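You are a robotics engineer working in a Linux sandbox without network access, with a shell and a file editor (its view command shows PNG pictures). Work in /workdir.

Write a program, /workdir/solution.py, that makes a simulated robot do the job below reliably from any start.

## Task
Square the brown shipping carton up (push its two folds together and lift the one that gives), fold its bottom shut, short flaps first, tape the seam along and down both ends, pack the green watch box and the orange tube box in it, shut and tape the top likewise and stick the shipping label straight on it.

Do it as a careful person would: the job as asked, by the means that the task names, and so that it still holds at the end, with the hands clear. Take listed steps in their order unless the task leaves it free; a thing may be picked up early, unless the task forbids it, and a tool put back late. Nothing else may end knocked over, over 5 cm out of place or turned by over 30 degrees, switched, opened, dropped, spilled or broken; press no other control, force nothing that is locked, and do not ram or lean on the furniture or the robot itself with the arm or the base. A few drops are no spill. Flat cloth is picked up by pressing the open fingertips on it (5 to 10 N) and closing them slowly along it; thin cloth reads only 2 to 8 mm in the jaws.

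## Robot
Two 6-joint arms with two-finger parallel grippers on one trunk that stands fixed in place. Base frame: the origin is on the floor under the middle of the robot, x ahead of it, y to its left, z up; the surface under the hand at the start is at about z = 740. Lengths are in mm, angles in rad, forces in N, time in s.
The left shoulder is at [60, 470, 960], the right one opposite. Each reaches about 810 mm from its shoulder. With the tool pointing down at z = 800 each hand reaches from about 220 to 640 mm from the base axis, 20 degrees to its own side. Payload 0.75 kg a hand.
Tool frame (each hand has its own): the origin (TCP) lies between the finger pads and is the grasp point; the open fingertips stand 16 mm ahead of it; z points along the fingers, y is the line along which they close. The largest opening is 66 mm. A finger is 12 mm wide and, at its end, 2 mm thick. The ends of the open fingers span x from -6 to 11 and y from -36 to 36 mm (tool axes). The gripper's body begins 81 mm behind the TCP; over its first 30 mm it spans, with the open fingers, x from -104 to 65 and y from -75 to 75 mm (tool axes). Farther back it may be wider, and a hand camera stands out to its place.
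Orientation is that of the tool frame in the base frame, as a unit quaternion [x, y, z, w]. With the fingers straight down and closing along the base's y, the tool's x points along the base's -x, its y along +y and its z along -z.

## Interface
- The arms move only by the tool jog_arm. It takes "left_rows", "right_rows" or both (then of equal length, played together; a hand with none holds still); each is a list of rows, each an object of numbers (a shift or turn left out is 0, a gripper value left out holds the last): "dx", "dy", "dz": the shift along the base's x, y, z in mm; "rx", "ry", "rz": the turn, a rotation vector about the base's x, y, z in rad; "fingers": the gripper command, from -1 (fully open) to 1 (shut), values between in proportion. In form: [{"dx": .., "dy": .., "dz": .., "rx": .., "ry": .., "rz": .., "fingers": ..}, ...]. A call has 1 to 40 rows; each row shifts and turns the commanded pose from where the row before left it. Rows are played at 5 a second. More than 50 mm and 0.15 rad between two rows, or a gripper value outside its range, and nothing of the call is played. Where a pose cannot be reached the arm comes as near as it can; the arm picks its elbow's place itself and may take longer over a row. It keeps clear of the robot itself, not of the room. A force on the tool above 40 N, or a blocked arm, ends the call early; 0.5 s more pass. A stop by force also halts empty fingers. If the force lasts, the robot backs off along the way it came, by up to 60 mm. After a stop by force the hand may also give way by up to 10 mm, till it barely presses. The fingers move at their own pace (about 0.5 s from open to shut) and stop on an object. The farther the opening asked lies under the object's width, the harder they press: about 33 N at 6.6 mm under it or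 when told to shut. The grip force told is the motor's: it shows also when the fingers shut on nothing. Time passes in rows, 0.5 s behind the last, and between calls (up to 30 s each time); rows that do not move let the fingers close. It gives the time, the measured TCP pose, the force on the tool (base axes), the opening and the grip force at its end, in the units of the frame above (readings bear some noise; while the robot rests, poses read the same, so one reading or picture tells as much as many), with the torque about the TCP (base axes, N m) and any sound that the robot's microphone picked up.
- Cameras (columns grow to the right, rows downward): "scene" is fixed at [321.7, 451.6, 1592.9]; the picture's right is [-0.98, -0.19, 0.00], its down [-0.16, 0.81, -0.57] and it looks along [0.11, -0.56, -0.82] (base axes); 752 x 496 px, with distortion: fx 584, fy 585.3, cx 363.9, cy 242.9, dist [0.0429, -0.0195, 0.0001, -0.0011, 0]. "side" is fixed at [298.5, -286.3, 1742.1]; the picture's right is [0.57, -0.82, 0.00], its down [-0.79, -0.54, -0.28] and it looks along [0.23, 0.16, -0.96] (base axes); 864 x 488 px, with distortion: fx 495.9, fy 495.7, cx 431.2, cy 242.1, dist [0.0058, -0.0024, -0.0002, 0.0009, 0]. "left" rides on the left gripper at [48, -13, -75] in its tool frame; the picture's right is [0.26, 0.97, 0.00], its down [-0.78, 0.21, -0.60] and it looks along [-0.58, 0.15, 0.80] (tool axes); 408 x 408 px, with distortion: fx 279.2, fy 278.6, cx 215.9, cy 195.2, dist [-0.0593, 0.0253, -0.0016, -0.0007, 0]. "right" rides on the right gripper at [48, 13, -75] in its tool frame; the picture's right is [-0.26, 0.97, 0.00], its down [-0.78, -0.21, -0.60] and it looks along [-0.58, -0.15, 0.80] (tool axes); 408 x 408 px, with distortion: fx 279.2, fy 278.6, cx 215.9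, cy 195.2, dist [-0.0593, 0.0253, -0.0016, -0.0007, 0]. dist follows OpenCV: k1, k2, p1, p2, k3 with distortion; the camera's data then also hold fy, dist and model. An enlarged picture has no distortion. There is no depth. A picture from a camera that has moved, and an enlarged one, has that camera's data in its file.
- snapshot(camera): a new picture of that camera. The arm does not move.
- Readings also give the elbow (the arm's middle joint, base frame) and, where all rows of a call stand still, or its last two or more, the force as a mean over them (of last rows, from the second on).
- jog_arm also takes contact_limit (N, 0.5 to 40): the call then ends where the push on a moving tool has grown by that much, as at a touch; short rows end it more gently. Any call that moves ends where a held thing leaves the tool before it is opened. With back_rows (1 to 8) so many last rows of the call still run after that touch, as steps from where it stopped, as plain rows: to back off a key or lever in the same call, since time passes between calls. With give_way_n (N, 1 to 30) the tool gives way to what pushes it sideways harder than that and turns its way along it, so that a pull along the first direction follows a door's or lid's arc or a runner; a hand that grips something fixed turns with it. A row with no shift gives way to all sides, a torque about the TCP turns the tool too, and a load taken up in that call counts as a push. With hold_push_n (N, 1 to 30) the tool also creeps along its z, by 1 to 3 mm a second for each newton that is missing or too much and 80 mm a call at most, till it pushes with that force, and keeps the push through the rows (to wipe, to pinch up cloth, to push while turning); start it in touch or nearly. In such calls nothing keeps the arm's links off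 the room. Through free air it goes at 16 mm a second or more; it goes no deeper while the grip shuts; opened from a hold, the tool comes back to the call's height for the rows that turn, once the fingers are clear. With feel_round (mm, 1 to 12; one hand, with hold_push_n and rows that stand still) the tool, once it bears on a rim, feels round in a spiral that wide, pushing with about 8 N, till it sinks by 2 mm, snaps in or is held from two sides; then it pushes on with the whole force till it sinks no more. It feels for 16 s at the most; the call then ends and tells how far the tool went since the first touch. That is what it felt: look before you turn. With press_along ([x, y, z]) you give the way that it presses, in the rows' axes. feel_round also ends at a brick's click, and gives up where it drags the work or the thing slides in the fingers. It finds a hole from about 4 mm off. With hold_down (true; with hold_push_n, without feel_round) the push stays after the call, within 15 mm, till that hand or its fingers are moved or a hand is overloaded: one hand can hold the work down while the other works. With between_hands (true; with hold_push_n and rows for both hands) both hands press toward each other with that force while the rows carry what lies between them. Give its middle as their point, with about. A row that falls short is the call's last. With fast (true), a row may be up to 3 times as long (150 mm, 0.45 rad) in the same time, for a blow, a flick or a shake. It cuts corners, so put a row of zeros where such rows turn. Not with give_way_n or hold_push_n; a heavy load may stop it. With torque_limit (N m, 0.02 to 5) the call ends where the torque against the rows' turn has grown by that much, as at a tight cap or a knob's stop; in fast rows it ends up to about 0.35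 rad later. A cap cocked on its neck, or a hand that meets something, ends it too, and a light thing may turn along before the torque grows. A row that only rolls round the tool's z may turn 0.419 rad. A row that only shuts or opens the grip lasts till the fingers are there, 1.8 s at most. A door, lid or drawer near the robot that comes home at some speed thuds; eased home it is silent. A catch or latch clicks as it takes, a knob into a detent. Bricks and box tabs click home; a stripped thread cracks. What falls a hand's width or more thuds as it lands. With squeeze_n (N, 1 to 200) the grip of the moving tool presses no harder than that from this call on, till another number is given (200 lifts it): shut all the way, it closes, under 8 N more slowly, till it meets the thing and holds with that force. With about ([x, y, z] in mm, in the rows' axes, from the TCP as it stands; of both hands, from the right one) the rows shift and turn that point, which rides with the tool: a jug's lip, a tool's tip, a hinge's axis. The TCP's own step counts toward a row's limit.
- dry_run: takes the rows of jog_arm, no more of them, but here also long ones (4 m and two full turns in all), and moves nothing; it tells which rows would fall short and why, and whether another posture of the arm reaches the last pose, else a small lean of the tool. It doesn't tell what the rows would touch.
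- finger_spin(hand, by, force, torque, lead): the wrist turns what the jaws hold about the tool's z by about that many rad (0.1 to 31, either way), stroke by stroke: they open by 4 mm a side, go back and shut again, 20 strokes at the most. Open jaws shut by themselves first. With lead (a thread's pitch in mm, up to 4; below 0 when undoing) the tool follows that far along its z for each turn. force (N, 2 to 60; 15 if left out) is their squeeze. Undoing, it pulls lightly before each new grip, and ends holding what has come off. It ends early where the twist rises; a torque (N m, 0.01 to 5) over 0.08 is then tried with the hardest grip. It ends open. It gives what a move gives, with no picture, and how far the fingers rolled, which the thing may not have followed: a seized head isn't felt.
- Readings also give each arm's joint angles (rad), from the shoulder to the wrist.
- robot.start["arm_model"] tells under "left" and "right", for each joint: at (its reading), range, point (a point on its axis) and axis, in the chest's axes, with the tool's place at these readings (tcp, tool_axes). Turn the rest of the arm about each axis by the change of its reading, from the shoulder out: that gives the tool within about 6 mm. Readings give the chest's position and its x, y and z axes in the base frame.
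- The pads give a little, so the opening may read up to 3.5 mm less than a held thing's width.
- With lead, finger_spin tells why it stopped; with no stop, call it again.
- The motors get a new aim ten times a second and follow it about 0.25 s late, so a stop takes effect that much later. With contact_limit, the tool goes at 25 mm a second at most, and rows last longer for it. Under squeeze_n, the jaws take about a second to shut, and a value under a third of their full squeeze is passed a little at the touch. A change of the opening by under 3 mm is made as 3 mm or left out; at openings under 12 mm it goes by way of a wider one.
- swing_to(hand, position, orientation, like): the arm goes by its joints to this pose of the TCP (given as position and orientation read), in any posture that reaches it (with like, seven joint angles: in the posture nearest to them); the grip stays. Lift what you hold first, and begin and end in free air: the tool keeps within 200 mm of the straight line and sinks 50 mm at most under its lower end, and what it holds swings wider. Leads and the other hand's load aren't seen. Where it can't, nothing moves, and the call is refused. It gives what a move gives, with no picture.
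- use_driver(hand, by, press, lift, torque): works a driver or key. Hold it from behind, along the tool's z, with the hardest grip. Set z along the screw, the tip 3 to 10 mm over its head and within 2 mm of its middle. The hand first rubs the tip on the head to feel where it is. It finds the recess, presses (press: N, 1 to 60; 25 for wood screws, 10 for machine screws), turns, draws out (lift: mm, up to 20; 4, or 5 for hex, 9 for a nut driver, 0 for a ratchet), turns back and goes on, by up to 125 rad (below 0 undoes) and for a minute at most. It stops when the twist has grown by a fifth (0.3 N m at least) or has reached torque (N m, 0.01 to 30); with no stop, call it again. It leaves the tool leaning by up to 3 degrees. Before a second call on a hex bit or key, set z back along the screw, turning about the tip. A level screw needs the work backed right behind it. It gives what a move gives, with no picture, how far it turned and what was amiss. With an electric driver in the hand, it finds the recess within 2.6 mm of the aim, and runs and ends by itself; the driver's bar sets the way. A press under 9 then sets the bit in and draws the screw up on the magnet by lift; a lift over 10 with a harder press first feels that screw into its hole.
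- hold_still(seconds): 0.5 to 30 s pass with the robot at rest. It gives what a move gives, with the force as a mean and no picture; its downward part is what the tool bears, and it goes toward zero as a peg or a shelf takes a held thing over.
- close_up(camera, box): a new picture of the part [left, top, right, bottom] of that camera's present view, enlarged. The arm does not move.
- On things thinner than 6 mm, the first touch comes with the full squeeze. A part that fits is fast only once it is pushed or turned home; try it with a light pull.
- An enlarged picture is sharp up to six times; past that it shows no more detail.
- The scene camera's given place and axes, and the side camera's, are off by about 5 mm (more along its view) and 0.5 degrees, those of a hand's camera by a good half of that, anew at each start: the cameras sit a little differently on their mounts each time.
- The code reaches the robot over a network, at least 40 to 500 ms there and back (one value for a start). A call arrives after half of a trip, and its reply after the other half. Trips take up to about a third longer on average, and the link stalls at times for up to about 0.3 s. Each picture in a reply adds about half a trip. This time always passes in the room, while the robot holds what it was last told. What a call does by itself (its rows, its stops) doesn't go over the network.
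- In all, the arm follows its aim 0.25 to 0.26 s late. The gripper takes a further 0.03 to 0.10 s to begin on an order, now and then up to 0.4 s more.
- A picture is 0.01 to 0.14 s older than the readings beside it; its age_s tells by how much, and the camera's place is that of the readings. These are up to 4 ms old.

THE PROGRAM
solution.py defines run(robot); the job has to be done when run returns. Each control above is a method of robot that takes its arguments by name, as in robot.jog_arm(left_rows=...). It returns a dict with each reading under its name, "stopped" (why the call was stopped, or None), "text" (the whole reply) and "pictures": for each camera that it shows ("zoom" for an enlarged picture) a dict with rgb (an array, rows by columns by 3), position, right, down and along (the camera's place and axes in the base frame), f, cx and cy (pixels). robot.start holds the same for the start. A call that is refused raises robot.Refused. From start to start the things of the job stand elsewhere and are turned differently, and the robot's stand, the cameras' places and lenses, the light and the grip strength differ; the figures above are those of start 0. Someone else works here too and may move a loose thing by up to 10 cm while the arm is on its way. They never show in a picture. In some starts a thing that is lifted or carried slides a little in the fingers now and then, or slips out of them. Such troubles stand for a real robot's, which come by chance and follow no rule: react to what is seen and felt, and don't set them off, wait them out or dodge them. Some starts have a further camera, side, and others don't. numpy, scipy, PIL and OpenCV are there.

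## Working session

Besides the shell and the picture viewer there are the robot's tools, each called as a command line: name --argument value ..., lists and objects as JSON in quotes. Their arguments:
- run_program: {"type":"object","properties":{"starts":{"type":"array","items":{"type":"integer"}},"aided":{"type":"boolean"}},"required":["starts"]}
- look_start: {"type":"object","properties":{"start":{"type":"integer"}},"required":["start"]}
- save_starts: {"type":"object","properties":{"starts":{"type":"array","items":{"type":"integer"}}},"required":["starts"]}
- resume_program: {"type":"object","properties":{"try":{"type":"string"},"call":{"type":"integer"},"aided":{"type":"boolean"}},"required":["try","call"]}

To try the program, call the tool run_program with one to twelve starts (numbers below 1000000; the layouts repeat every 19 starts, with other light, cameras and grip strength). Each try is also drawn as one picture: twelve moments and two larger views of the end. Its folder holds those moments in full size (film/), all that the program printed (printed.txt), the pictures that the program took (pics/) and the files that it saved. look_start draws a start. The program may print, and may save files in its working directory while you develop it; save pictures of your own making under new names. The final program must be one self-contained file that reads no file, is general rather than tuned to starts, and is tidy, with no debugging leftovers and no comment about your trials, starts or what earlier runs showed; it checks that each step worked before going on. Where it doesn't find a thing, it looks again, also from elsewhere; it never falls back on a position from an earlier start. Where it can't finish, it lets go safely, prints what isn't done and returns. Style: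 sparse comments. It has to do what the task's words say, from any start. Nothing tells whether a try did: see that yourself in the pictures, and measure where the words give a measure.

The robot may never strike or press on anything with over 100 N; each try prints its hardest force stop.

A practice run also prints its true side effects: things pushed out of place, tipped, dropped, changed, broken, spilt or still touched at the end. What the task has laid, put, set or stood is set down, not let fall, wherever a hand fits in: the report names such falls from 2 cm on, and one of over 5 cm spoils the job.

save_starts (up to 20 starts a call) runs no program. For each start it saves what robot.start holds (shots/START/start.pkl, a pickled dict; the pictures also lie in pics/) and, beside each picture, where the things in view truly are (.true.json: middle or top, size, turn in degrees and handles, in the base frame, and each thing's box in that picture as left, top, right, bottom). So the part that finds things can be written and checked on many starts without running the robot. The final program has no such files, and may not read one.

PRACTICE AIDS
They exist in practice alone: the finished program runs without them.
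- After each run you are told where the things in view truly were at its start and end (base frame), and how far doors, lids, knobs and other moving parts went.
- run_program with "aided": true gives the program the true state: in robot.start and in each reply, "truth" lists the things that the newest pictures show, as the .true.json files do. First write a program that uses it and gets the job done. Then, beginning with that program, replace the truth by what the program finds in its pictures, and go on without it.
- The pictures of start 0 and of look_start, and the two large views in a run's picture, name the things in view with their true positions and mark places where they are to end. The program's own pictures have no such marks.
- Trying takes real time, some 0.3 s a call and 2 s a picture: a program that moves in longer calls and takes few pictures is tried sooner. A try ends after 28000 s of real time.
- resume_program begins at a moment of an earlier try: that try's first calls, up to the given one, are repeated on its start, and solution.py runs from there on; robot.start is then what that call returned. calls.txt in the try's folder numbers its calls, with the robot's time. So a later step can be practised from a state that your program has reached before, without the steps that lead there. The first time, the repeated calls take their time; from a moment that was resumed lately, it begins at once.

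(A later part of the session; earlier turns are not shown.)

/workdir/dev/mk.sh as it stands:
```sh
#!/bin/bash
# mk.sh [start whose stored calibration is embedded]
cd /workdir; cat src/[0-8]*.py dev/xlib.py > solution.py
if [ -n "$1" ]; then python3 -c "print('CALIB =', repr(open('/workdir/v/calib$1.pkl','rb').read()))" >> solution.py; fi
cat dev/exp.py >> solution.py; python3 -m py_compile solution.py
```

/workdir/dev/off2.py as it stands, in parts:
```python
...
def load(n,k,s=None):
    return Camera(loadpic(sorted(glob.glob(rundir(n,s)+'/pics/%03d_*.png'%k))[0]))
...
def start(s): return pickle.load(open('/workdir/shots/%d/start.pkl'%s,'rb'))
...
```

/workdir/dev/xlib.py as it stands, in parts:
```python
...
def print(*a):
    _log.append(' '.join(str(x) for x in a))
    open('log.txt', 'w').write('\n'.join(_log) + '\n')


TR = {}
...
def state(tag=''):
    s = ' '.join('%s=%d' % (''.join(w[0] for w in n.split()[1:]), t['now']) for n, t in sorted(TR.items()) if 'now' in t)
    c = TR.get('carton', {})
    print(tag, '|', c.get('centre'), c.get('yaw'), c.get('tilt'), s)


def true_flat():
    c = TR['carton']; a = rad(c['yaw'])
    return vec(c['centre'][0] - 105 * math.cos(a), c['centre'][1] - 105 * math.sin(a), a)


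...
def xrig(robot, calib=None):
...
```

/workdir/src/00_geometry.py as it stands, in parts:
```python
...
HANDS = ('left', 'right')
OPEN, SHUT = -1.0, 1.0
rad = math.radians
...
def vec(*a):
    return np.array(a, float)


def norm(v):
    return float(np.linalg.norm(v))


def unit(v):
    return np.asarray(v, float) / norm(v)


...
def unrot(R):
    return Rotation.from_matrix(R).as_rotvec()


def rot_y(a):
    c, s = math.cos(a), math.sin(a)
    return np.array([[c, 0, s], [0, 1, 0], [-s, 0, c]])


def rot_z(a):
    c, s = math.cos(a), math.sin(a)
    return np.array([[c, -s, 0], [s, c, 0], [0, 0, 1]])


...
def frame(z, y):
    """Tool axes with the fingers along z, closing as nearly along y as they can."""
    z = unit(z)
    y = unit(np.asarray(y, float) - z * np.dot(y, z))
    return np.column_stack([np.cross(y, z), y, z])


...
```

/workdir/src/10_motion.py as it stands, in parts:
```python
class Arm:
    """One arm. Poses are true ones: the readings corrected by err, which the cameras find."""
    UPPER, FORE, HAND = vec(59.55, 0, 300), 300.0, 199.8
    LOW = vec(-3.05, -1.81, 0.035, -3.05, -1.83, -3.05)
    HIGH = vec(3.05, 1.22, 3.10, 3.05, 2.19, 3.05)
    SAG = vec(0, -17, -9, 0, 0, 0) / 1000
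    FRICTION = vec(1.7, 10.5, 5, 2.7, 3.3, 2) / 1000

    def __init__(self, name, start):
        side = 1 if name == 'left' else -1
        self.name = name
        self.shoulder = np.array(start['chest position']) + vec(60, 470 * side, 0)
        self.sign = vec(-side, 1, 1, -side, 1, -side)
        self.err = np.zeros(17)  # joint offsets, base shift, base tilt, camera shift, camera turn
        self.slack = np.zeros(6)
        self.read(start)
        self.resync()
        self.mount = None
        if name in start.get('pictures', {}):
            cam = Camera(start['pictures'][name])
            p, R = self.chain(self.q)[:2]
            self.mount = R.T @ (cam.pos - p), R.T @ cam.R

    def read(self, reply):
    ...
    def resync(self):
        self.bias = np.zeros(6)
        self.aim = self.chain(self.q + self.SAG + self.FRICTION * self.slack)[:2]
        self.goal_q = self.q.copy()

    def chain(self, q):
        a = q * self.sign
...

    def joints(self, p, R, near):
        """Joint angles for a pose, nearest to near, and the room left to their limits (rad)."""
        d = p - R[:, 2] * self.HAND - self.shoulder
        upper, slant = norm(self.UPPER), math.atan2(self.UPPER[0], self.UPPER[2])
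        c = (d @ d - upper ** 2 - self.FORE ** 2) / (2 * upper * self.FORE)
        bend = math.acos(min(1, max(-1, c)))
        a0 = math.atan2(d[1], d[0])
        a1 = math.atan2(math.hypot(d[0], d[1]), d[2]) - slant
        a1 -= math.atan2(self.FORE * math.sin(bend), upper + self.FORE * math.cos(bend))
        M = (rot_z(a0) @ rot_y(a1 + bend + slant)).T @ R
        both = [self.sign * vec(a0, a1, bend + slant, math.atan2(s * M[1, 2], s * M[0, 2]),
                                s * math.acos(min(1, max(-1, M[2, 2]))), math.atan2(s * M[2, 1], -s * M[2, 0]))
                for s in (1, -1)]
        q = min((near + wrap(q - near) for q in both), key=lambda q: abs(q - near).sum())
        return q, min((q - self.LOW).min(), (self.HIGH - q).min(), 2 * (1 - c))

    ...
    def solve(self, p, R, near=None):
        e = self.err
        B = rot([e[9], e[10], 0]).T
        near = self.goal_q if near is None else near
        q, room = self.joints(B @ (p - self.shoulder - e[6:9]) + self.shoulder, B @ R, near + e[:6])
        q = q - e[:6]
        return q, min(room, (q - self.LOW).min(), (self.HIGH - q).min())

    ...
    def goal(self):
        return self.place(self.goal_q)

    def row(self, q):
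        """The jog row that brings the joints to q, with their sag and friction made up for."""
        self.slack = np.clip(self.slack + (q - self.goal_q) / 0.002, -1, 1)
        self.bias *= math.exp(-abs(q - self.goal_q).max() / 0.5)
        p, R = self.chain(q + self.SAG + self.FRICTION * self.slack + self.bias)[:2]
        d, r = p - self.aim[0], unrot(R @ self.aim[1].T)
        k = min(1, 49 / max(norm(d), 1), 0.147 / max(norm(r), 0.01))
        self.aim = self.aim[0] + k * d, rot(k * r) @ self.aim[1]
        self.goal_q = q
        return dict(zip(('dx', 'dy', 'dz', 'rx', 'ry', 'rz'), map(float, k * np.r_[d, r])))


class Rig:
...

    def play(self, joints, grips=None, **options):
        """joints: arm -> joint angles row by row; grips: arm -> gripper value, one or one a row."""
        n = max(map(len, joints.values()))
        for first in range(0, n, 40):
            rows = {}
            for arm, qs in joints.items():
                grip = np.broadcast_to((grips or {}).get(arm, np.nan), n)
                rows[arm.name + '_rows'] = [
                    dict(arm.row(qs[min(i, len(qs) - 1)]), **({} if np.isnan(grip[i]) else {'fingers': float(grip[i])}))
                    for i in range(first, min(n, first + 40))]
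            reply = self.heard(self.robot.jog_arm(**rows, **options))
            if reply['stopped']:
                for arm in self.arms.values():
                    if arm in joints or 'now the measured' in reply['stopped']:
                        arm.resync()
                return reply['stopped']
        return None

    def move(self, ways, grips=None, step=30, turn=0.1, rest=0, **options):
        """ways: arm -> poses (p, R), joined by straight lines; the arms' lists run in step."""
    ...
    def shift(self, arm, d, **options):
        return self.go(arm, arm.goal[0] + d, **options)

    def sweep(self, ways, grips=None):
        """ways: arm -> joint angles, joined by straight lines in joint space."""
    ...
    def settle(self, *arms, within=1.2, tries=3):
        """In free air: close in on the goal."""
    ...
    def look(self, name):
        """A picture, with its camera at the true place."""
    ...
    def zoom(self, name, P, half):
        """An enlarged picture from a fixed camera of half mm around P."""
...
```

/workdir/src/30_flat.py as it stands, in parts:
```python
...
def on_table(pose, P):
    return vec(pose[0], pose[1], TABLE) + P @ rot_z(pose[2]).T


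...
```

```bash
cd /workdir; dev/lg; cp runs/011_start0/calib.pkl v/calib0.pkl; tail -3 runs/011_start0/calls.txt | cut -c1-200
```

```text
scene 196
side 201
160 l t=8 [396.6 -37.8 948.4] lag [-1.9 -2.6  5.6] a1.0 F [-4.3  4.6  0.7] op 65.9
149 l t=12 [499.7 -93.2 940.7] lag [ 0.1 -1.1  5.9] a0.5 F [-6.5  6.9  0.7] op 65.9
127 l t=16 [ 296.2 -179.7  912.3] lag [ 1.6  0.9 10.8] a1.1 F [ 3.7 -8.4  0.2] op 65.9
148 l t=22 [326.7 -71.  958.3] lag [0.2 0.6 4.3] a0.6 F [ 0.3 -2.6  1.4] op 65.9
143 l t=25 [ 365.2 -113.6  952.8] lag [-0.7  0.8  9.2] a0.5 F [ 2.6 -9.3  0.1] op 65.9
153 l t=28 [491.7 -32.5 942.7] lag [-4.5 -1.7 10.3] a0.5 F [ 4.8 -6.2 -0.3] op 65.9
110 r t=39 [ 460.8 -380.3  926.7] lag [-0.5 -0.1  0.9] a0.6 F [-3.6 -0.1 -0.2] op 65.9
136 r t=44 [ 367.2 -175.5  938.4] lag [ 1.8 -2.   1.4] a1.0 F [ 1.9  4.6 -1.4] op 65.9
140 r t=50 [ 283.8 -133.2  939. ] lag [1.1 0.  2.8] a0.5 F [-2.  -4.3 -0.8] op 65.9
136 r t=53 [ 476.1 -291.9  944.2] lag [1.1 4.2 4.4] a0.6 F [-5.4  0.7  0.1] op 65.9
155 r t=56 [ 342.1 -309.6  922.1] lag [-4.5 -0.2 -0.9] a0.8 F [ 3.6 -1.  -1.1] op 65.9
122 r t=62 [ 509.3 -128.5  940.6] lag [ 1.8 -0.6  4. ] a0.6 F [-7.1 -5.6 -2.1] op 65.9
[430.  -43.   -1.6] [0.29, 0.27, 0.4, 0.49, 0.33, 0.46, 0.3, 0.4, 0.29, 0.36, 0.4, 0.32, 0.37, 0.27]
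[ 1.2  0.5 -1.  -2.  -1.9  2. ] [-4.   5.3  1.1] [0.1 0.3] [ 2.9 -0.3 -4.4] [ 0.1 -0.2 -0. ]
[-0.9  0.6 -0.2  1.3  0.8  3.9] [-1.1  1.5  0.8] [ 0.2 -0.3] [-3.1  1.5 -0.5] [-0.  -0.1 -0. ]
{'scene': array([  2.4,  -8.8, -11.4,   0. ,  -0. ,   0. ]), 'side': array([-1.7, -1.1, -6.5,  0. ,  0. , -0. ])}
sweep l t=75 [429.5  19.1 899. ] lag [0.5 0.9 1. ] a0.6 F [-3.3  3.5  1.3] op 65.9
[ 0.7  0.6  1.5 -2.2 -0.7  0.1]
s1 l t=76 [429.2  20.2 898.9] lag [ 0.8 -0.2  1.1] a0.2 F [-4.2  3.1 -0.3] op 65.9
s2 l t=77 [429.9  21.  898.3] lag [ 0.1 -1.   1.7] a0.5 F [-1.9  2.   0. ] op 65.9
s3 l t=78 [430.4  18.7 901.3] lag [-0.4  1.3 -1.3] a0.3 F [-1.4  0.7 -0.4] op 65.9
[0, 0, -20] l t=79 [432.2  17.8 882.2] lag [-2.2  2.2 -2.2] a0.8 F [ 1.  -0.4  1.7] op 65.9
[10, 0, 0] l t=80 [439.4  19.1 878.4] lag [0.6 0.9 1.6] a0.3 F [-3.7  2.5  0.1] op 65.9
[0, 0, 5] l t=81 [439.3  19.5 878.2] lag [0.7 0.5 6.8] a0.3 F [ 0.2 -0.1 -2.2] op 65.9
[0, -10, 0] l t=82 [440.2  10.2 884.4] lag [-0.2 -0.2  0.6] a0.3 F [-4.7  3.3  0.1] op 65.9
[0, 3, 0] l t=82 [439.1  11.3 882.2] lag [0.9 1.7 2.8] a0.2 F [ 5.1 -3.3 -0.6] op 65.9
sweep r t=85 [ 430.9 -333.3  898.8] lag [-0.9  3.3  1.2] a0.8 F [1.3 0.6 1.9] op 65.9
[ 0.   0.3  2.   0.9  1.1 -0.6]
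s1 r t=86 [ 430.1 -329.4  898.5] lag [-0.1 -0.6  1.5] a0.1 F [ 3.4 -1.  -0.3] op 65.9
s2 r t=87 [ 430.1 -328.5  899.3] lag [-0.1 -1.5  0.7] a0.3 F [ 3.9  0.2 -1.1] op 65.9
s3 r t=88 [ 429.1 -329.9  900.5] lag [ 0.9 -0.1 -0.5] a0.3 F [ 2.8 -0.3 -2.2] op 65.9
[0, 0, -20] r t=89 [ 431.5 -331.4  882.1] lag [-1.5  1.4 -2.1] a0.3 F [ 0.6 -0.6  1.4] op 65.9
[10, 0, 0] r t=90 [ 438.7 -331.7  880.1] lag [ 1.3  1.7 -0.1] a0.3 F [-3.2 -0.5  0.8] op 65.9
[0, 0, 5] r t=91 [ 438.6 -331.7  883.5] lag [1.4 1.7 1.5] a0.4 F [ 1.1 -0.4 -2.9] op 65.9
[0, -10, 0] r t=92 [ 439.3 -339.6  884.2] lag [ 0.7 -0.4  0.8] a0.5 F [ 0.   0.8 -2.5] op 65.9
[0, 3, 0] r t=92 [ 439.8 -337.5  885.3] lag [ 0.2  0.5 -0.3] a0.2 F [-1.1 -0.4 -1.6] op 65.9
45 90.7 s jog_arm
46 91.6 s jog_arm
47 92.5 s jog_arm
```

```bash
cd /workdir; cat > dev/lag6.py <<'E'
exec(open('/workdir/dev/off2.py').read())
def feats(arm,q):
    p,R,e,w=arm.chain(q); a=q*arm.sign
    out=rot_z(a[0])[:,0]; f=unit(w-e); hinge=(rot_z(a[0])@rot_y(a[1]+a[2])@rot_z(a[3]))[:,1]
    c=p+R@vec(-15,0,-100); m=np.cross(c-w,-Z)
    F=np.zeros((6,9)); re,rw,rc=[(v-arm.shoulder)@out/100 for v in (e,w,c)]
    F[1,0]=1;F[1,1]=re;F[1,2]=rw;F[1,3]=rc-rw; F[2,4]=1;F[2,5]=rw-re;F[2,6]=rc-rw; F[3,7]=m@f*arm.sign[3]/100;F[4,8]=m@hinge/100
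    return F
sets=[]
for s in (12,3):
  data,model=pickle.load(open('runs/010_start%d/lag.pkl'%s,'rb')); st=start(s)
  for h in HANDS:
    arm=Arm(h,st); D=[d for d in data if d[0]==h]
    sets.append((arm,arm.q,feats(arm,arm.q),[(arm.chain(d[2])[:2],d[5],np.tanh((d[5]-d[3])/0.002),feats(arm,d[5])) for d in D]))
def res(x):
    E=[]
    for arm,q0,F0,D in sets:
        ps,Rs=arm.chain(q0)[:2]; pt,Rt=arm.chain(q0+(F0@x[:9]+x[15:21])/1000)[:2]
        for (p,R),q,sg,F in D:
            E.append((arm.joints(p-ps+pt,R@Rs.T@Rt,q)[0]-q)*1000-F@x[:9]-sg*x[9:15])
    return np.array(E)
for w in (100,0.1):
  x=least_squares(lambda x:np.r_[res(x).ravel(),x[:15]*0.3,x[15:]*w],np.zeros(21),loss='soft_l1',f_scale=3,diff_step=None).x
  print(x,np.sqrt((res(x)**2).mean(0)),np.median(abs(res(x)),0))
E
python3 dev/lag6.py
```

```text
[-19.4  -9.1   4.5  -1.2  -2.5  -1.3  -4.4  -7.   -2.    1.6  11.1   4.8   2.4   3.    2.2  -0.    0.    0.    0.7   0.2  -0. ] [2.8 5.8 6.7 4.7 4.6 5.9] [1.8 3.4 3.3 2.1 3.2 3.8]
[-4.  -0.8 -2.6  0.7  5.7 -4.7 -3.3 -6.7 -1.9  1.6 11.1  4.7  2.6  3.3  2.3 -0.5  3.6  0.5  1.3  2.5 -0.3] [2.7 5.6 6.8 4.3 4.4 5.5] [1.9 3.3 3.4 2.1 2.9 3.3]
```

```bash
cd /workdir; python3 - <<'E'
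s=open('src/10_motion.py').read()
s=s.replace("""    SAG = vec(0, -17, -9, 0, 0, 0) / 1000
""","")
s=s.replace("self.q + self.SAG +","self.q + self.sag(self.q) +").replace("q + self.SAG +","q + self.sag(q) +").replace("a.SAG","a.sag(a.q)")
s=s.replace("""    def joints(self, p, R, near):""","""    def sag(self, q):
        p, R, elbow, wrist = self.chain(q)
        out = rot_z(q[0] * self.sign[0])[:, 0]
        hand = p + R @ vec(-15, 0, -100) - wrist
        moment = np.cross(hand, -Z) @ unit(wrist - elbow) * self.sign[3]
        return vec(0, -4 - 0.029 * (wrist - self.shoulder) @ out,
                   5.7 - 0.047 * (wrist - elbow) @ out - 0.033 * hand @ out, -0.067 * moment, 0, 0) / 1000

    def joints(self, p, R, near):""")
open('src/10_motion.py','w').write(s)
E
cat > dev/exp.py <<'E'
def chisel(d,pitch,s):
    """open hand pointing along d, pitched; s: which finger is the low one"""
    z=d*math.cos(pitch)-Z*math.sin(pitch)
    return frame(z,-s*Z), vec(0,33.5*s,16)
def run(robot):
    rig=xrig(robot,CALIB); L,Rr=rig.left,rig.right
    pose=true_flat(); ex=rot_z(pose[2])[:,0]; A=on_table(pose,vec(0,0,0)); B=on_table(pose,vec(360,0,0))
    RL,tL=chisel(ex,rad(65),1); RR,tR=chisel(-ex,rad(65),-1)
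    pl=lambda P:(P-RL@tL,RL); pr=lambda P:(P-RR@tR,RR)
    tips=lambda tag:print(tag,'tipL',L.pose[0]+L.pose[1]@tL-A,'tipR',Rr.pose[0]+Rr.pose[1]@tR-B,'F',L.force,Rr.force)
    near=vec(0.7,0.5,1.2,0,1.2,0)
    rig.sweep({L:[L.solve(*pl(A-12*ex+120*Z),near)[0]],Rr:[Rr.solve(*pr(B+12*ex+120*Z),near)[0]]}); print(L.q,Rr.q)
    rig.move({L:[pl(A-12*ex+14*Z)],Rr:[pr(B+12*ex+14*Z)]}); rig.settle(L,Rr); tips('above')
    for i in range(7):
        rig.move({L:[(L.goal[0]-3*Z,None)],Rr:[(Rr.goal[0]-3*Z,None)]}); tips('down %d'%(14-3*i-3))
    rig.move({L:[pl(A-12*ex+14*Z)],Rr:[pr(B+12*ex+20*Z)]})
    rig.move({L:[pl(A-8*ex+2.5*Z)],Rr:[pr(B+8*ex+9.5*Z)]}); rig.settle(L,Rr,within=0.8,tries=4); tips('ready')
    for i in range(1,8):
        s=rig.move({L:[pl(A+(4*i-8)*ex+2.5*Z)],Rr:[pr(B-(4*i-8)*ex+9.5*Z)]}); tips('sq %d'%(4*i-8)); state()
        if s: break
        if i==3: rig.zoom('scene',A,60); rig.look('left'); rig.look('right')
    for i in range(6):
        s=rig.shift(Rr,4*Z); tips('up'); state()
    rig.look('scene'); rig.look('left'); rig.look('right')
E
dev/mk.sh 0
```

```text
(no output)
```

run_program --starts '[0]' --aided true

```text
start 0: the program crashed; ended at 23 s after 25 calls; force stops 0; side effects: post carton is still touched; post carton back is still touched; post carton left is still touched; picture: runs/012_start0/film.png
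truly, at the start (base frame, mm): brown shipping carton middle [430.0, -148.0, 742.0], turned -90.0 degrees; green watch box middle [455.0, 100.0, 770.0], turned -77.0 degrees; brown shipping carton inside top [383.0, -148.0, 818.0], turned -90.0 degrees; orange tube box middle [483.0, 223.0, 768.0], turned 162.0 degrees; shipping label middle [604.0, 140.0, 815.0], turned -90.0 degrees; brown shipping carton left bottom flap middle [343.0, -118.0, 748.0], turned to 0.0 degrees (shut 90.0, open 0.0); brown shipping carton front bottom flap middle [339.0, -148.0, 742.0], turned to 0.0 degrees (shut 90.0, open 0.0); brown shipping carton left wall middle [430.0, -118.0, 748.0], turned to 2.0 degrees (shut 90.0, open 0.0); brown shipping carton back bottom flap middle [340.0, -298.0, 751.0], turned to 0.0 degrees (shut 90.0, open 0.0); order board middle [420.0, 170.0, 744.0], turned -90.0 degrees; brown shipping carton back wall middle [431.0, -298.0, 751.0], turned to 178.0 degrees (shut 90.0, open 0.0); brown shipping carton left top flap middle [517.0, -117.0, 748.0], turned to 0.0 degrees (shut 90.0, open 0.0); brown shipping carton front top flap middle [522.0, -147.0, 742.0], turned to 0.0 degrees (shut 90.0, open 0.0); brown shipping carton back top flap middle [523.0, -297.0, 751.0], turned to 0.0 degrees (shut 90.0, open 0.0)
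truly, at the end (base frame, mm): brown shipping carton middle [435.0, -149.0, 742.0], turned -90.0 degrees; green watch box middle [455.0, 100.0, 770.0], turned -77.0 degrees; brown shipping carton inside top [387.0, -149.0, 818.0], turned -90.0 degrees; orange tube box middle [483.0, 223.0, 768.0], turned 162.0 degrees; shipping label middle [604.0, 140.0, 815.0], turned -90.0 degrees; brown shipping carton left wall middle [435.0, -119.0, 748.0], turned to 2.0 degrees (shut 90.0, open 0.0); brown shipping carton back wall middle [434.0, -299.0, 751.0], turned to 178.0 degrees (shut 90.0, open 0.0); brown shipping carton left top flap middle [522.0, -119.0, 748.0], turned to 0.0 degrees (shut 90.0, open 0.0); brown shipping carton left bottom flap middle [347.0, -119.0, 748.0], turned to 0.0 degrees (shut 90.0, open 0.0); brown shipping carton back top flap middle [526.0, -300.0, 751.0], turned to 0.0 degrees (shut 90.0, open 0.0); brown shipping carton front top flap middle [526.0, -150.0, 742.0], turned to 0.0 degrees (shut 90.0, open 0.0); brown shipping carton front bottom flap middle [343.0, -149.0, 742.0], turned to 0.0 degrees (shut 90.0, open 0.0); brown shipping carton back bottom flap middle [343.0, -299.0, 751.0], turned to 0.0 degrees (shut 90.0, open 0.0); red tape gun middle [495.0, -510.0, 769.0], turned 10.0 degrees; order board middle [420.0, 170.0, 744.0], turned -90.0 degrees; label feeder middle [630.0, 140.0, 777.0], turned -90.0 degrees
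truly, parts that move: brown shipping carton left bottom flap turns from 90 (shut) to 0 (open) degrees: 0 at the start, 0 to 0 on the way, 0 at the end; brown shipping carton front bottom flap turns from 90 (shut) to 0 (open) degrees: 0 at the start, 0 to 0 on the way, 0 at the end; brown shipping carton left wall turns from 90 (shut) to 0 (open) degrees: 2 at the start, 2 to 2 on the way, 2 at the end; brown shipping carton back bottom flap turns from 90 (shut) to 0 (open) degrees: 0 at the start, 0 to 0 on the way, 0 at the end; brown shipping carton back wall turns from 90 (shut) to 0 (open) degrees: 178 at the start, 178 to 178 on the way, 178 at the end; brown shipping carton left top flap turns from 90 (shut) to 0 (open) degrees: 0 at the start, 0 to 0 on the way, 0 at the end; brown shipping carton front top flap turns from 90 (shut) to 0 (open) degrees: 0 at the start, 0 to 0 on the way, 0 at the end; brown shipping carton back top flap turns from 90 (shut) to 0 (open) degrees: 0 at the start, 0 to 0 on the way, 0 at the end
Traceback (most recent call last):
  File "solution.py", line 622, in run
    s=rig.move({L:[pl(A+(4*i-8)*ex+2.5*Z)],Rr:[pr(B-(4*i-8)*ex+9.5*Z)]}); tips('sq %d'%(4*i-8)); state()
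  File "solution.py", line 255, in move
    raise Trouble('the %s hand cannot reach %s' % (arm.name, np.round(p + t * d)))
<run_path>.Trouble: the left hand cannot reach [430. -79. 771.]
```

```bash
cd /workdir; dev/lg
```

```text
[0.8 1.  0.7 0.3 1.2 0.8] [ 0.   0.2  1.9  0.5  1.  -0.3]
above tipL [-1.2 12.5 13.9] tipR [ -2.4 -13.   14.6] F [ 6.5 -6.7 -2.5] [-4.1 -0.7  0.6]
down 11 tipL [-0.9 12.7 11.4] tipR [ -1.9 -13.1  11.6] F [ 3.1 -3.5 -0.3] [-3.4 -0.2  1.7]
down 8 tipL [-0.4 12.5 11.1] tipR [ -1.9 -13.    9.3] F [0.3 0.7 0.3] [-3.8 -0.4  0.9]
down 5 tipL [-0.  12.3  9.8] tipR [ -0.6 -13.1   7.1] F [ 2.1 -2.1  1. ] [-2.   0.2  1.6]
down 2 tipL [ 0.5 11.7  9.6] tipR [ -1.6 -13.    2.2] F [ 1.  -0.8  1.6] [-3.1  0.3  1.6]
down -1 tipL [ 0.3 12.3  6.7] tipR [ -1.  -13.2   0.5] F [-0.5  0.9  1.2] [-4.8 -0.1  6. ]
down -4 tipL [-0.8 12.6  0.4] tipR [ -0.8 -13.4   0.2] F [-1.9  2.9  0.8] [-7.4 -1.3 14.6]
down -7 tipL [-0.4 11.9 -0.5] tipR [ -0.6 -13.7  -0. ] F [-5.5  8.   3.6] [-10.5  -2.9  23. ]
ready tipL [-0.1  9.7 -0.4] tipR [ 1.  -7.4  9.3] F [ 7.2 -8.5 -1.4] [ 0.7  0.5 -1.2]
sq -4 tipL [1.1 6.1 4.7] tipR [ 1.5 -4.7  9.5] F [-6.4  6.7  0.5] [ 1.6 -0.9 -2.8]
 | [430.0, -148.0, 742.0] -90.0 0 bbf=0 btf=0 bw=178 fbf=0 ftf=0 lbf=0 ltf=0 lw=2
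sq 0 tipL [0.3 2.2 4. ] tipR [ 2.2 -0.1  9.5] F [-5.9  7.8  1.5] [ 0.4  0.6 -1.4]
 | [430.0, -148.0, 742.0] -90.0 0 bbf=0 btf=0 bw=178 fbf=0 ftf=0 lbf=0 ltf=0 lw=2
sq 4 tipL [3.2 1.2 2.9] tipR [ 2.6 -0.6  9.5] F [-6.9 10.   1.4] [ 0.1 -3.8 -0.8]
 | [432.0, -149.0, 742.0] -90.0 0 bbf=0 btf=0 bw=178 fbf=0 ftf=0 lbf=0 ltf=0 lw=2
sq 8 tipL [6.  0.5 2.4] tipR [ 3.9 -1.3  9.9] F [-7.2 12.   2.1] [ 0.5 -3.7 -1.2]
 | [435.0, -149.0, 742.0] -90.0 0 bbf=0 btf=0 bw=178 fbf=0 ftf=0 lbf=0 ltf=0 lw=2
Traceback (most recent call last):
  File "solution.py", line 622, in run
    s=rig.move({L:[pl(A+(4*i-8)*ex+2.5*Z)],Rr:[pr(B-(4*i-8)*ex+9.5*Z)]}); tips('sq %d'%(4*i-8)); state()
  File "solution.py", line 255, in move
    raise Trouble('the %s hand cannot reach %s' % (arm.name, np.round(p + t * d)))
<run_path>.Trouble: the left hand cannot reach [430. -79. 771.]
```

```bash
cd /workdir; python3 - <<'E'
s=open('src/10_motion.py').read()
s=s.replace("""    FRICTION = vec(""","""    STIFF = vec(43, 265, 227, 10.4, 37, 10.4) * 1000  # N mm a rad
    FRICTION = vec(""")
s=s.replace("""        self.slack = np.zeros(6)
""","""        self.slack = np.zeros(6)
        self.tip, self.load = np.zeros(3), np.zeros(3)  # a point of the tool and the force it is to press with
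""")
s=s.replace("""    def joints(self, p, R, near):""","""    def jacobian(self, q, tip):
        points = [p + R @ tip for p, R, _, _ in map(self.chain, q + np.vstack([np.zeros(6), 1e-4 * np.eye(6)]))]
        return (np.array(points[1:]) - points[0]).T / 1e-4

    def joints(self, p, R, near):""")
s=s.replace("""    def row(self, q):""","""    def row(self, q, load):""")
s=s.replace("""        p, R = self.chain(q + self.sag(q) + self.FRICTION * self.slack + self.bias)[:2]
""","""        strain = load @ self.jacobian(q, self.tip) / self.STIFF if load.any() else 0
        p, R = self.chain(q + self.sag(q) + self.FRICTION * self.slack + self.bias + strain)[:2]
""")
s=s.replace("""        self.goal_q = q
        return dict""","""        self.goal_q, self.load = q, load
        return dict""")
s=s.replace("""    def play(self, joints, grips=None, **options):
        \"\"\"joints: arm -> joint angles row by row; grips: arm -> gripper value, one or one a row.\"\"\"
        n = max(map(len, joints.values()))
""","""    def play(self, joints, grips=None, loads=None, ramp=3, **options):
        \"\"\"joints: arm -> joint angles row by row; grips: arm -> gripper value; loads: arm -> force to press with.\"\"\"
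        n = max(map(len, joints.values()))
        share = np.minimum(1, np.arange(1, n + 1) / min(n, ramp))[:, None]
        loads = {arm: arm.load + share * ((loads or {}).get(arm, arm.load) - arm.load) for arm in joints}
""")
s=s.replace("arm.row(qs[min(i, len(qs) - 1)])","arm.row(qs[min(i, len(qs) - 1)], loads[arm][i])")
s=s.replace("""        self.goal_q = self.q.copy()

    def chain""","""        self.goal_q, self.load = self.q.copy(), np.zeros(3)

    def chain""")
s=s.replace("""        self.tip, self.load = np.zeros(3), np.zeros(3)  # a point of the tool and the force it is to press with
""","""        self.tip = np.zeros(3)  # the point of the tool that presses
""")
open('src/10_motion.py','w').write(s)
s=open('dev/xlib.py').read()
s+='''

JL = []


def jlog(rig, arm):
    """commanded-minus-read joint angles against the joint torques that the wrench reading implies"""
    qa = arm.joints(*arm.aim, arm.q)[0]
    R0 = arm.chain(arm.q)[1]
    Jw = np.array([unrot(arm.chain(arm.q + 1e-4 * e)[1] @ R0.T) for e in np.eye(6)]).T / 1e-4
    tau = arm.force @ arm.jacobian(arm.q, np.zeros(3)) / 1000 + np.array(rig.last[arm.name + '_torque']) @ Jw
    JL.append((arm.name, qa - arm.q - arm.sag(arm.q), tau, arm.q))
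    pickle.dump(JL, open('jl.pkl', 'wb'))
'''
open('dev/xlib.py','w').write(s)
E
cat > dev/exp.py <<'E'
def chisel(d,pitch,s):
    z=d*math.cos(pitch)-Z*math.sin(pitch)
    return frame(z,-s*Z), vec(0,33.5*s,16)
def run(robot):
    rig=xrig(robot,CALIB); L,Rr=rig.left,rig.right
    pose=true_flat(); ex=rot_z(pose[2])[:,0]; A=on_table(pose,vec(0,0,0)); B=on_table(pose,vec(360,0,0))
    RL,tL=chisel(rot_z(0.25)@ex,rad(55),1); RR,tR=chisel(-ex,rad(65),-1)
    L.tip,Rr.tip=tL,tR
    pl=lambda P:(P-RL@tL,RL); pr=lambda P:(P-RR@tR,RR)
    def tips(tag):
        print(tag,'tipL',L.pose[0]+L.pose[1]@tL-A,'tipR',Rr.pose[0]+Rr.pose[1]@tR-B,'F',L.force,Rr.force,'lw',TR['carton left wall']['now'],TR['carton']['tilt']); jlog(rig,L); jlog(rig,Rr)
    near=vec(0.7,0.5,1.2,0,1.2,0)
    rig.sweep({L:[L.solve(*pl(A-12*ex+120*Z),near)[0]],Rr:[Rr.solve(*pr(B+12*ex+120*Z),near)[0]]}); print(L.q,Rr.q)
    rig.move({L:[pl(A-8*ex+2.5*Z)],Rr:[pr(B+8*ex+9.5*Z)]}); rig.settle(L,Rr,within=0.8,tries=4); tips('ready')
    rig.move({L:[pl(A-1*ex+2.5*Z)],Rr:[pr(B+9.5*Z)]},step=4); tips('touch')
    for f in (3,6,10,14,18,22):
        s=rig.play({L:[L.goal_q]*2,Rr:[Rr.goal_q]*2},loads={L:f*ex,Rr:-f*ex}); tips('F %d'%f)
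        if s: break
        if f==6: rig.look('left'); rig.look('right')
    for i in range(6):
        s=rig.shift(Rr,4*Z); tips('up')
    state()
    rig.look('scene'); rig.look('left'); rig.look('right')
E
dev/mk.sh 0
```

```text
(no output)
```

run_program --starts '[0]' --aided true

```text
start 0: the program ran to its end; ended at 22 s after 24 calls; force stops 0; side effects: none; picture: runs/013_start0/film.png
truly, at the start (base frame, mm): brown shipping carton middle [430.0, -148.0, 742.0], turned -90.0 degrees; green watch box middle [455.0, 100.0, 770.0], turned -77.0 degrees; brown shipping carton inside top [383.0, -148.0, 818.0], turned -90.0 degrees; orange tube box middle [483.0, 223.0, 768.0], turned 162.0 degrees; shipping label middle [604.0, 140.0, 815.0], turned -90.0 degrees; brown shipping carton left bottom flap middle [343.0, -118.0, 748.0], turned to 0.0 degrees (shut 90.0, open 0.0); brown shipping carton front bottom flap middle [339.0, -148.0, 742.0], turned to 0.0 degrees (shut 90.0, open 0.0); brown shipping carton left wall middle [430.0, -118.0, 748.0], turned to 2.0 degrees (shut 90.0, open 0.0); brown shipping carton back bottom flap middle [340.0, -298.0, 751.0], turned to 0.0 degrees (shut 90.0, open 0.0); order board middle [420.0, 170.0, 744.0], turned -90.0 degrees; brown shipping carton back wall middle [431.0, -298.0, 751.0], turned to 178.0 degrees (shut 90.0, open 0.0); brown shipping carton left top flap middle [517.0, -117.0, 748.0], turned to 0.0 degrees (shut 90.0, open 0.0); brown shipping carton front top flap middle [522.0, -147.0, 742.0], turned to 0.0 degrees (shut 90.0, open 0.0); brown shipping carton back top flap middle [523.0, -297.0, 751.0], turned to 0.0 degrees (shut 90.0, open 0.0)
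truly, at the end (base frame, mm): brown shipping carton middle [432.0, -122.0, 742.0], turned -90.0 degrees; green watch box middle [455.0, 100.0, 770.0], turned -77.0 degrees; brown shipping carton inside top [385.0, -121.0, 818.0], turned -90.0 degrees; orange tube box middle [483.0, 223.0, 768.0], turned 162.0 degrees; shipping label middle [604.0, 140.0, 815.0], turned -90.0 degrees; brown shipping carton front bottom flap middle [340.0, -121.0, 742.0], turned to 0.0 degrees (shut 90.0, open 0.0); brown shipping carton back wall middle [431.0, -271.0, 751.0], turned to 178.0 degrees (shut 90.0, open 0.0); brown shipping carton left bottom flap middle [345.0, -91.0, 748.0], turned to 0.0 degrees (shut 90.0, open 0.0); brown shipping carton back bottom flap middle [339.0, -271.0, 751.0], turned to 0.0 degrees (shut 90.0, open 0.0); brown shipping carton back top flap middle [522.0, -272.0, 751.0], turned to 0.0 degrees (shut 90.0, open 0.0); brown shipping carton left wall middle [432.0, -91.0, 748.0], turned to 2.0 degrees (shut 90.0, open 0.0); brown shipping carton front top flap middle [523.0, -122.0, 742.0], turned to 0.0 degrees (shut 90.0, open 0.0); brown shipping carton left top flap middle [519.0, -92.0, 748.0], turned to 0.0 degrees (shut 90.0, open 0.0); red tape gun middle [495.0, -510.0, 769.0], turned 10.0 degrees; order board middle [420.0, 170.0, 744.0], turned -90.0 degrees; label feeder middle [630.0, 140.0, 777.0], turned -90.0 degrees
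truly, parts that move: brown shipping carton left bottom flap turns from 90 (shut) to 0 (open) degrees: 0 at the start, 0 to 0 on the way, 0 at the end; brown shipping carton front bottom flap turns from 90 (shut) to 0 (open) degrees: 0 at the start, 0 to 0 on the way, 0 at the end; brown shipping carton left wall turns from 90 (shut) to 0 (open) degrees: 2 at the start, 2 to 2 on the way, 2 at the end; brown shipping carton back bottom flap turns from 90 (shut) to 0 (open) degrees: 0 at the start, 0 to 0 on the way, 0 at the end; brown shipping carton back wall turns from 90 (shut) to 0 (open) degrees: 178 at the start, 178 to 178 on the way, 178 at the end; brown shipping carton left top flap turns from 90 (shut) to 0 (open) degrees: 0 at the start, 0 to 0 on the way, 0 at the end; brown shipping carton front top flap turns from 90 (shut) to 0 (open) degrees: 0 at the start, 0 to 0 on the way, 0 at the end; brown shipping carton back top flap turns from 90 (shut) to 0 (open) degrees: 0 at the start, 0 to 0 on the way, 0 at the end
```

```bash
cd /workdir; dev/lg; python3 -c "
import pickle,glob,numpy as np
np.set_printoptions(precision=2,suppress=True,linewidth=200)
for n,d,t,q in sorted(pickle.load(open(sorted(glob.glob('runs/*/jl.pkl'))[-1],'rb')),key=lambda r:r[0])[::2]: print(n[0],(d*1000).astype(int),t)"
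```

```text
[0.8 0.8 1.1 0.4 0.8 0.9] [ 0.   0.2  1.9  0.5  1.  -0.3]
ready tipL [-0.3  9.6  3.8] tipR [ 2.4 -9.4 10.5] F [-3.4  4.1  1.3] [ 1.4 -0.8 -0.5] lw 2.0 0
touch tipL [1.1 3.  7.1] tipR [ 1.3 -0.1 10.3] F [-4.7  5.1  1.7] [ 1.7 -0.4 -1.2] lw 2.0 0
F 3 tipL [-16.3 -12.8  10. ] tipR [ 0.8 13.5 12.1] F [-2.9  3.6  1.6] [ 0.7  0.3 -1.6] lw 2.0 0
F 6 tipL [-28.1 -26.7  14.7] tipR [-1.1 28.5 13.3] F [-4.   4.7  1.8] [ 0.8  0.3 -0.7] lw 2.0 0
F 10 tipL [-51.  -46.   18.8] tipR [-3.6 49.4 15.9] F [-0.7  0.3  0.9] [2.5 0.5 0.4] lw 2.0 0
F 14 tipL [-70.9 -61.9  23.3] tipR [-8.5 68.8 18.4] F [-2.3  3.   1.5] [ 2.7  0.3 -1.1] lw 2.0 0
F 18 tipL [-92.  -77.   27.6] tipR [-12.5  88.4  21.4] F [-0.2  0.4 -0.2] [ 3.2  0.  -2.6] lw 2.0 0
F 22 tipL [-114.6  -91.6   30.8] tipR [-17.9 106.1  24.7] F [-1.   0.1  0.3] [ 2.4  0.4 -1.5] lw 2.0 0
up tipL [-114.6  -91.8   31. ] tipR [-20.1 107.3  28.4] F [-0.7  0.   0.1] [ 0.7  0.4 -3.2] lw 2.0 0
up tipL [-114.5  -91.8   31.1] tipR [-19.6 108.3  32.7] F [-0.6  0.2  0.6] [ 2.4  1.  -3. ] lw 2.0 0
up tipL [-114.5  -92.    31.2] tipR [-20.5 108.8  36.3] F [-0.2 -0.2 -0.3] [-0.1  0.6 -2.7] lw 2.0 0
up tipL [-114.5  -92.1   31.4] tipR [-19.1 109.3  41.2] F [-0.8  1.4  0. ] [ 2.4  1.4 -2.9] lw 2.0 0
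up tipL [-114.4  -92.2   31.5] tipR [-19.1 110.1  45.6] F [0.2 1.1 0.7] [ 0.3 -0.1 -2.7] lw 2.0 0
up tipL [-114.4  -92.3   31.7] tipR [-19.9 111.2  49.4] F [-0.4  1.3  0. ] [-0.9  0.1 -2.8] lw 2.0 0
 | [432.0, -122.0, 742.0] -90.0 0 bbf=0 btf=0 bw=178 fbf=0 ftf=0 lbf=0 ltf=0 lw=2 rtf=0
l [  0  -1   8  14 -12 -20] [ 0.16  0.04  1.08 -0.13  0.66 -0.03]
l [ -2   5   3   8 -15 -11] [ 0.3  -0.13  0.89 -0.06  0.75 -0.01]
l [ -3   0   8   8 -12 -11] [ 0.36 -0.38 -0.05  0.01  0.18 -0.03]
l [  0  -2   3   3 -10  -3] [ 0.02  0.25  0.25 -0.01  0.13  0.02]
l [-1 -4  0  4 -4 -2] [ 0.51  0.07  0.14  0.03  0.23 -0.02]
l [ 0 -4 -2 -1 -2  2] [ 0.25  0.3   0.2  -0.02  0.16 -0.01]
l [-1 -4 -2  1 -2  2] [-0.37 -0.24  0.07 -0.05  0.11  0.01]
r [  1 -12   8   4   0  -3] [-0.36  0.01 -0.42 -0.04 -0.23 -0.01]
r [ -1 -11  10  17   0 -19] [ 0.02  0.42 -0.06 -0.02 -0.24 -0.01]
r [ -4 -12   7  10   8  -8] [-0.13 -0.66 -1.19  0.15 -0.47 -0.06]
r [ -5 -12   5  10  10 -15] [-0.58  0.33 -0.92  0.01 -0.86 -0.06]
r [ -2 -20   5  13   5 -18] [-0.09  0.99  0.2  -0.05 -0.41  0.02]
r [ -3 -21   2  11   6 -17] [ 0.14  0.95  0.44 -0.08 -0.22  0.02]
r [ -2 -18  -1   8  10  -7] [-0.2   0.94  0.39 -0.16 -0.36  0.05]
```

```bash
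cd /workdir; cat > dev/exp.py <<'E'
def run(robot):
    rig=xrig(robot,CALIB); L,Rr=rig.left,rig.right
    pose=true_flat(); ex=rot_z(pose[2])[:,0]; A=on_table(pose,vec(0,0,0)); B=on_table(pose,vec(360,0,0))
    d=rot_z(0.65)@ex; pitch=rad(47)
    RL=frame(d*math.cos(pitch)-Z*math.sin(pitch),-Z); tL=vec(0,2,16)
    tL=tL+vec(6,0,0)*np.sign(RL[:,0]@ex)
    RR=frame(-Z-0.0*ex,X); tR=vec(6,0,16)*[np.sign(-RR[:,0]@ex),1,1]; print(RR[:,0],tL,tR)
    L.tip,Rr.tip=tL,tR
    pl=lambda P:(P-RL@tL,RL); pr=lambda P:(P-RR@tR,RR)
    def tips(tag):
        print(tag,'tipL',L.pose[0]+L.pose[1]@tL-A,'tipR',Rr.pose[0]+Rr.pose[1]@tR-B,'F',L.force,Rr.force,'lw',TR['carton left wall']['now'],TR['carton']['tilt']); jlog(rig,L); jlog(rig,Rr)
    near=vec(0.7,0.5,1.2,0,1.2,0)
    rig.sweep({L:[L.solve(*pl(A-12*ex+120*Z),near)[0]],Rr:[Rr.solve(*pr(B+12*ex+120*Z),near)[0]]},{L:SHUT,Rr:SHUT}); print(L.q,Rr.q)
    rig.move({L:[pl(A-10*ex+3*Z)],Rr:[pr(B+10*ex+3*Z)]}); rig.settle(L,Rr); tips('ready')
    rig.move({L:[pl(A-10*ex-1*Z)],Rr:[pr(B+10*ex+1*Z)]},loads={L:-3*Z}); tips('down')
    rig.move({L:[pl(A-1*ex-1*Z)],Rr:[pr(B+4*ex+1*Z)]},step=4); tips('touch')
    for f in (3,6,9,12,15,18,21):
        s=rig.play({L:[L.goal_q]*2,Rr:[Rr.goal_q]*2},loads={L:f*ex-3*Z,Rr:-f*ex}); tips('F %d'%f)
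        if s or norm(Rr.pose[0]-Rr.goal[0])>25 or norm(L.pose[0]-L.goal[0])>25: break
        if f>=9:
            rig.shift(Rr,5*Z); tips('up')
        if TR['carton left wall']['now']>4: break
    for i in range(3):
        s=rig.shift(Rr,5*Z); tips('up')
    state()
    rig.look('scene'); rig.look('left'); rig.look('right')
E
dev/mk.sh 0; cat > dev/jl <<'E'
#!/usr/bin/env python3
import pickle,glob,numpy as np
np.set_printoptions(precision=2,suppress=True,linewidth=200)
for n,d,t,q in sorted(pickle.load(open(sorted(glob.glob('/workdir/runs/*/jl.pkl'))[-1],'rb')),key=lambda r:r[0])[::2]: print(n[0],(d*1000).astype(int),t)
E
chmod +x dev/jl
```

```text
(no output)
```

run_program --starts '[0]' --aided true

```text
start 0: the program ran to its end; ended at 21 s after 20 calls; force stops 0; side effects: none; picture: runs/014_start0/film.png
truly, at the start (base frame, mm): brown shipping carton middle [430.0, -148.0, 742.0], turned -90.0 degrees; green watch box middle [455.0, 100.0, 770.0], turned -77.0 degrees; brown shipping carton inside top [383.0, -148.0, 818.0], turned -90.0 degrees; orange tube box middle [483.0, 223.0, 768.0], turned 162.0 degrees; shipping label middle [604.0, 140.0, 815.0], turned -90.0 degrees; brown shipping carton left bottom flap middle [343.0, -118.0, 748.0], turned to 0.0 degrees (shut 90.0, open 0.0); brown shipping carton front bottom flap middle [339.0, -148.0, 742.0], turned to 0.0 degrees (shut 90.0, open 0.0); brown shipping carton left wall middle [430.0, -118.0, 748.0], turned to 2.0 degrees (shut 90.0, open 0.0); brown shipping carton back bottom flap middle [340.0, -298.0, 751.0], turned to 0.0 degrees (shut 90.0, open 0.0); order board middle [420.0, 170.0, 744.0], turned -90.0 degrees; brown shipping carton back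 wall middle [431.0, -298.0, 751.0], turned to 178.0 degrees (shut 90.0, open 0.0); brown shipping carton left top flap middle [517.0, -117.0, 748.0], turned to 0.0 degrees (shut 90.0, open 0.0); brown shipping carton front top flap middle [522.0, -147.0, 742.0], turned to 0.0 degrees (shut 90.0, open 0.0); brown shipping carton back top flap middle [523.0, -297.0, 751.0], turned to 0.0 degrees (shut 90.0, open 0.0)
truly, at the end (base frame, mm): brown shipping carton middle [402.0, -194.0, 742.0], turned -71.0 degrees; green watch box middle [455.0, 100.0, 770.0], turned -77.0 degrees; brown shipping carton inside top [358.0, -210.0, 818.0], turned -71.0 degrees; orange tube box middle [483.0, 223.0, 768.0], turned 162.0 degrees; shipping label middle [604.0, 140.0, 815.0], turned -90.0 degrees; brown shipping carton back wall middle [452.0, -336.0, 751.0], turned to 178.0 degrees (shut 90.0, open 0.0); brown shipping carton back bottom flap middle [365.0, -366.0, 751.0], turned to 0.0 degrees (shut 90.0, open 0.0); brown shipping carton left wall middle [392.0, -166.0, 748.0], turned to 2.0 degrees (shut 90.0, open 0.0); brown shipping carton back top flap middle [538.0, -305.0, 751.0], turned to 0.0 degrees (shut 90.0, open 0.0); brown shipping carton left top flap middle [475.0, -137.0, 748.0], turned to 0.0 degrees (shut 90.0, open 0.0); brown shipping carton left bottom flap middle [310.0, -195.0, 748.0], turned to 0.0 degrees (shut 90.0, open 0.0); brown shipping carton front top flap middle [488.0, -164.0, 742.0], turned to 0.2 degrees (shut 90.0, open 0.0); brown shipping carton front bottom flap middle [316.0, -224.0, 742.0], turned to 0.1 degrees (shut 90.0, open 0.0); red tape gun middle [495.0, -510.0, 769.0], turned 10.0 degrees; order board middle [420.0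, 170.0, 744.0], turned -90.0 degrees; label feeder middle [630.0, 140.0, 777.0], turned -90.0 degrees
truly, parts that move: brown shipping carton left bottom flap turns from 90 (shut) to 0 (open) degrees: 0 at the start, 0 to 0 on the way, 0 at the end; brown shipping carton front bottom flap turns from 90 (shut) to 0 (open) degrees: 0 at the start, 0 to 0.1 on the way, 0.1 at the end; brown shipping carton left wall turns from 90 (shut) to 0 (open) degrees: 2 at the start, 2 to 2 on the way, 2 at the end; brown shipping carton back bottom flap turns from 90 (shut) to 0 (open) degrees: 0 at the start, 0 to 0 on the way, 0 at the end; brown shipping carton back wall turns from 90 (shut) to 0 (open) degrees: 178 at the start, 178 to 178 on the way, 178 at the end; brown shipping carton left top flap turns from 90 (shut) to 0 (open) degrees: 0 at the start, 0 to 0 on the way, 0 at the end; brown shipping carton front top flap turns from 90 (shut) to 0 (open) degrees: 0 at the start, 0 to 0.3 on the way, 0.2 at the end; brown shipping carton back top flap turns from 90 (shut) to 0 (open) degrees: 0 at the start, 0 to 0 on the way, 0 at the end
```

```bash
cd /workdir; dev/lg; dev/jl
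```

```text
[-0.  1.  0.] [ 6.  2. 16.] [ 6.  0. 16.]
[0.9 0.6 1.5 0.  0.3 1.5] [ 0.2  0.2  1.9 -0.   1.   1.6]
ready tipL [-0.6 10.9  2.3] tipR [  0.1 -10.    3.1] F [ 1.7 -2.7 -2.3] [ 0.2  0.4 -2.6] lw 2.0 0
down tipL [-1.7 11.6 -1.2] tipR [ 2.4 -9.8  3.1] F [-0.8  1.8  3.7] [-2.5 -0.1  1.6] lw 2.0 0
touch tipL [ 0.6  7.9 -1.3] tipR [ 1.9 -5.   2. ] F [-4.1  7.9  5.4] [-3.8 -0.4  1.8] lw 2.0 0
F 3 tipL [ 0.7  6.9 -1.4] tipR [ 1.5 -3.4  2.2] F [-4.  11.2  5.4] [-2.6 -8.4 -0.2] lw 2.0 0
F 6 tipL [ 1.3  6.  -1.3] tipR [ 2.8 -3.2  2.3] F [-4.3 17.9  7.4] [ -0.8 -13.8   3. ] lw 2.0 0
F 9 tipL [ 2.5  6.3 -1.5] tipR [ 4.5 -2.7  2.2] F [-3.5 23.3  6.5] [ -3.6 -21.2   3.1] lw 2.0 0
up tipL [ 3.2  7.1 -2. ] tipR [ 4.9 -2.3  6.2] F [-2.9 23.3  7.6] [  2.6 -21.1  -2.7] lw 2.0 1
F 12 tipL [ 5.   7.7 -1.7] tipR [ 5.2 -1.2  7.8] F [-2.3 26.3  6.9] [  3.2 -27.9  -2.5] lw 2.0 1
  NOTE stops so far: 1 / stopped in row 1 (right hand): the arm was blocked (hand on something outside); the commanded pose is now the measured one
up tipL [ 6.4  7.1 -1.3] tipR [ 5.8 -1.5 11.7] F [ 1.5 -2.4  1. ] [-0.1 -0.5  1.7] lw 2.0 0
  NOTE stops so far: 1
F 15 tipL [-73.7 -50.6   5.9] tipR [-6.  71.1 15.3] F [-1.4  1.6  0.3] [-1.5  0.  -0.1] lw 2.0 0
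  NOTE stops so far: 1
up tipL [-66.3 -48.4   7.5] tipR [-7.9 71.7 15.3] F [-0.5  1.5  1.3] [-0.7  0.1 -1.4] lw 2.0 0
  NOTE stops so far: 1
up tipL [-66.3 -48.4   7.5] tipR [-9.1 72.1 17.2] F [-0.1  1.5  0.5] [ 0.6  0.2 -2.1] lw 2.0 0
  NOTE stops so far: 1
up tipL [-66.3 -48.4   7.5] tipR [-9.6 72.9 22.2] F [-0.3  1.8 -0.1] [-0.3  0.3 -2.6] lw 2.0 0
 | [402.0, -194.0, 742.0] -71.0 0 bbf=0 btf=0 bw=178 fbf=0 ftf=0 lbf=0 ltf=0 lw=2
l [ -3 -24  13   2 -13  -1] [ 0.21  0.62 -0.48 -0.   -0.32 -0.01]
l [  8  16  -8 -59   1  62] [-0.98 -1.59  1.15 -0.03  0.55  0.  ]
l [ 60   7  -8 -66 -22  78] [-4.68 -0.81  3.63 -0.22  1.95 -0.06]
l [ 89   3 -11 -26 -32  39] [-7.55 -0.14  4.83 -0.27  2.68 -0.03]
l [ 1 10 -5 -2  3  1] [ 0.2  -1.13 -1.26 -0.02 -0.47 -0.02]
l [ -3  10 -22  71   8 -75] [-0.2  -0.42  0.15  0.    0.13  0.  ]
l [ -3  10 -22  75   8 -79] [-0.45  0.52  0.74  0.03  0.39  0.03]
r [-1  2  2  0 -7  2] [ 0.12  0.03  0.92  0.01  0.62 -0.03]
r [34  0  0  6 -7 13] [-2.92  0.75  1.64 -1.04  0.68 -0.07]
r [99 -2  1 37 -6 19] [-7.59 -0.04  2.12 -2.67  0.98 -0.19]
r [128 -23   0  56  -4  13] [-10.51   1.15   0.85  -3.61  -0.05  -0.21]
r [  0 -11  -8   4   2   6] [ 0.22  0.37  0.7  -0.02  0.35 -0.01]
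r [  1 -32 -10  -5  11  11] [ 0.03  0.62  0.07 -0.06 -0.18 -0.05]
```

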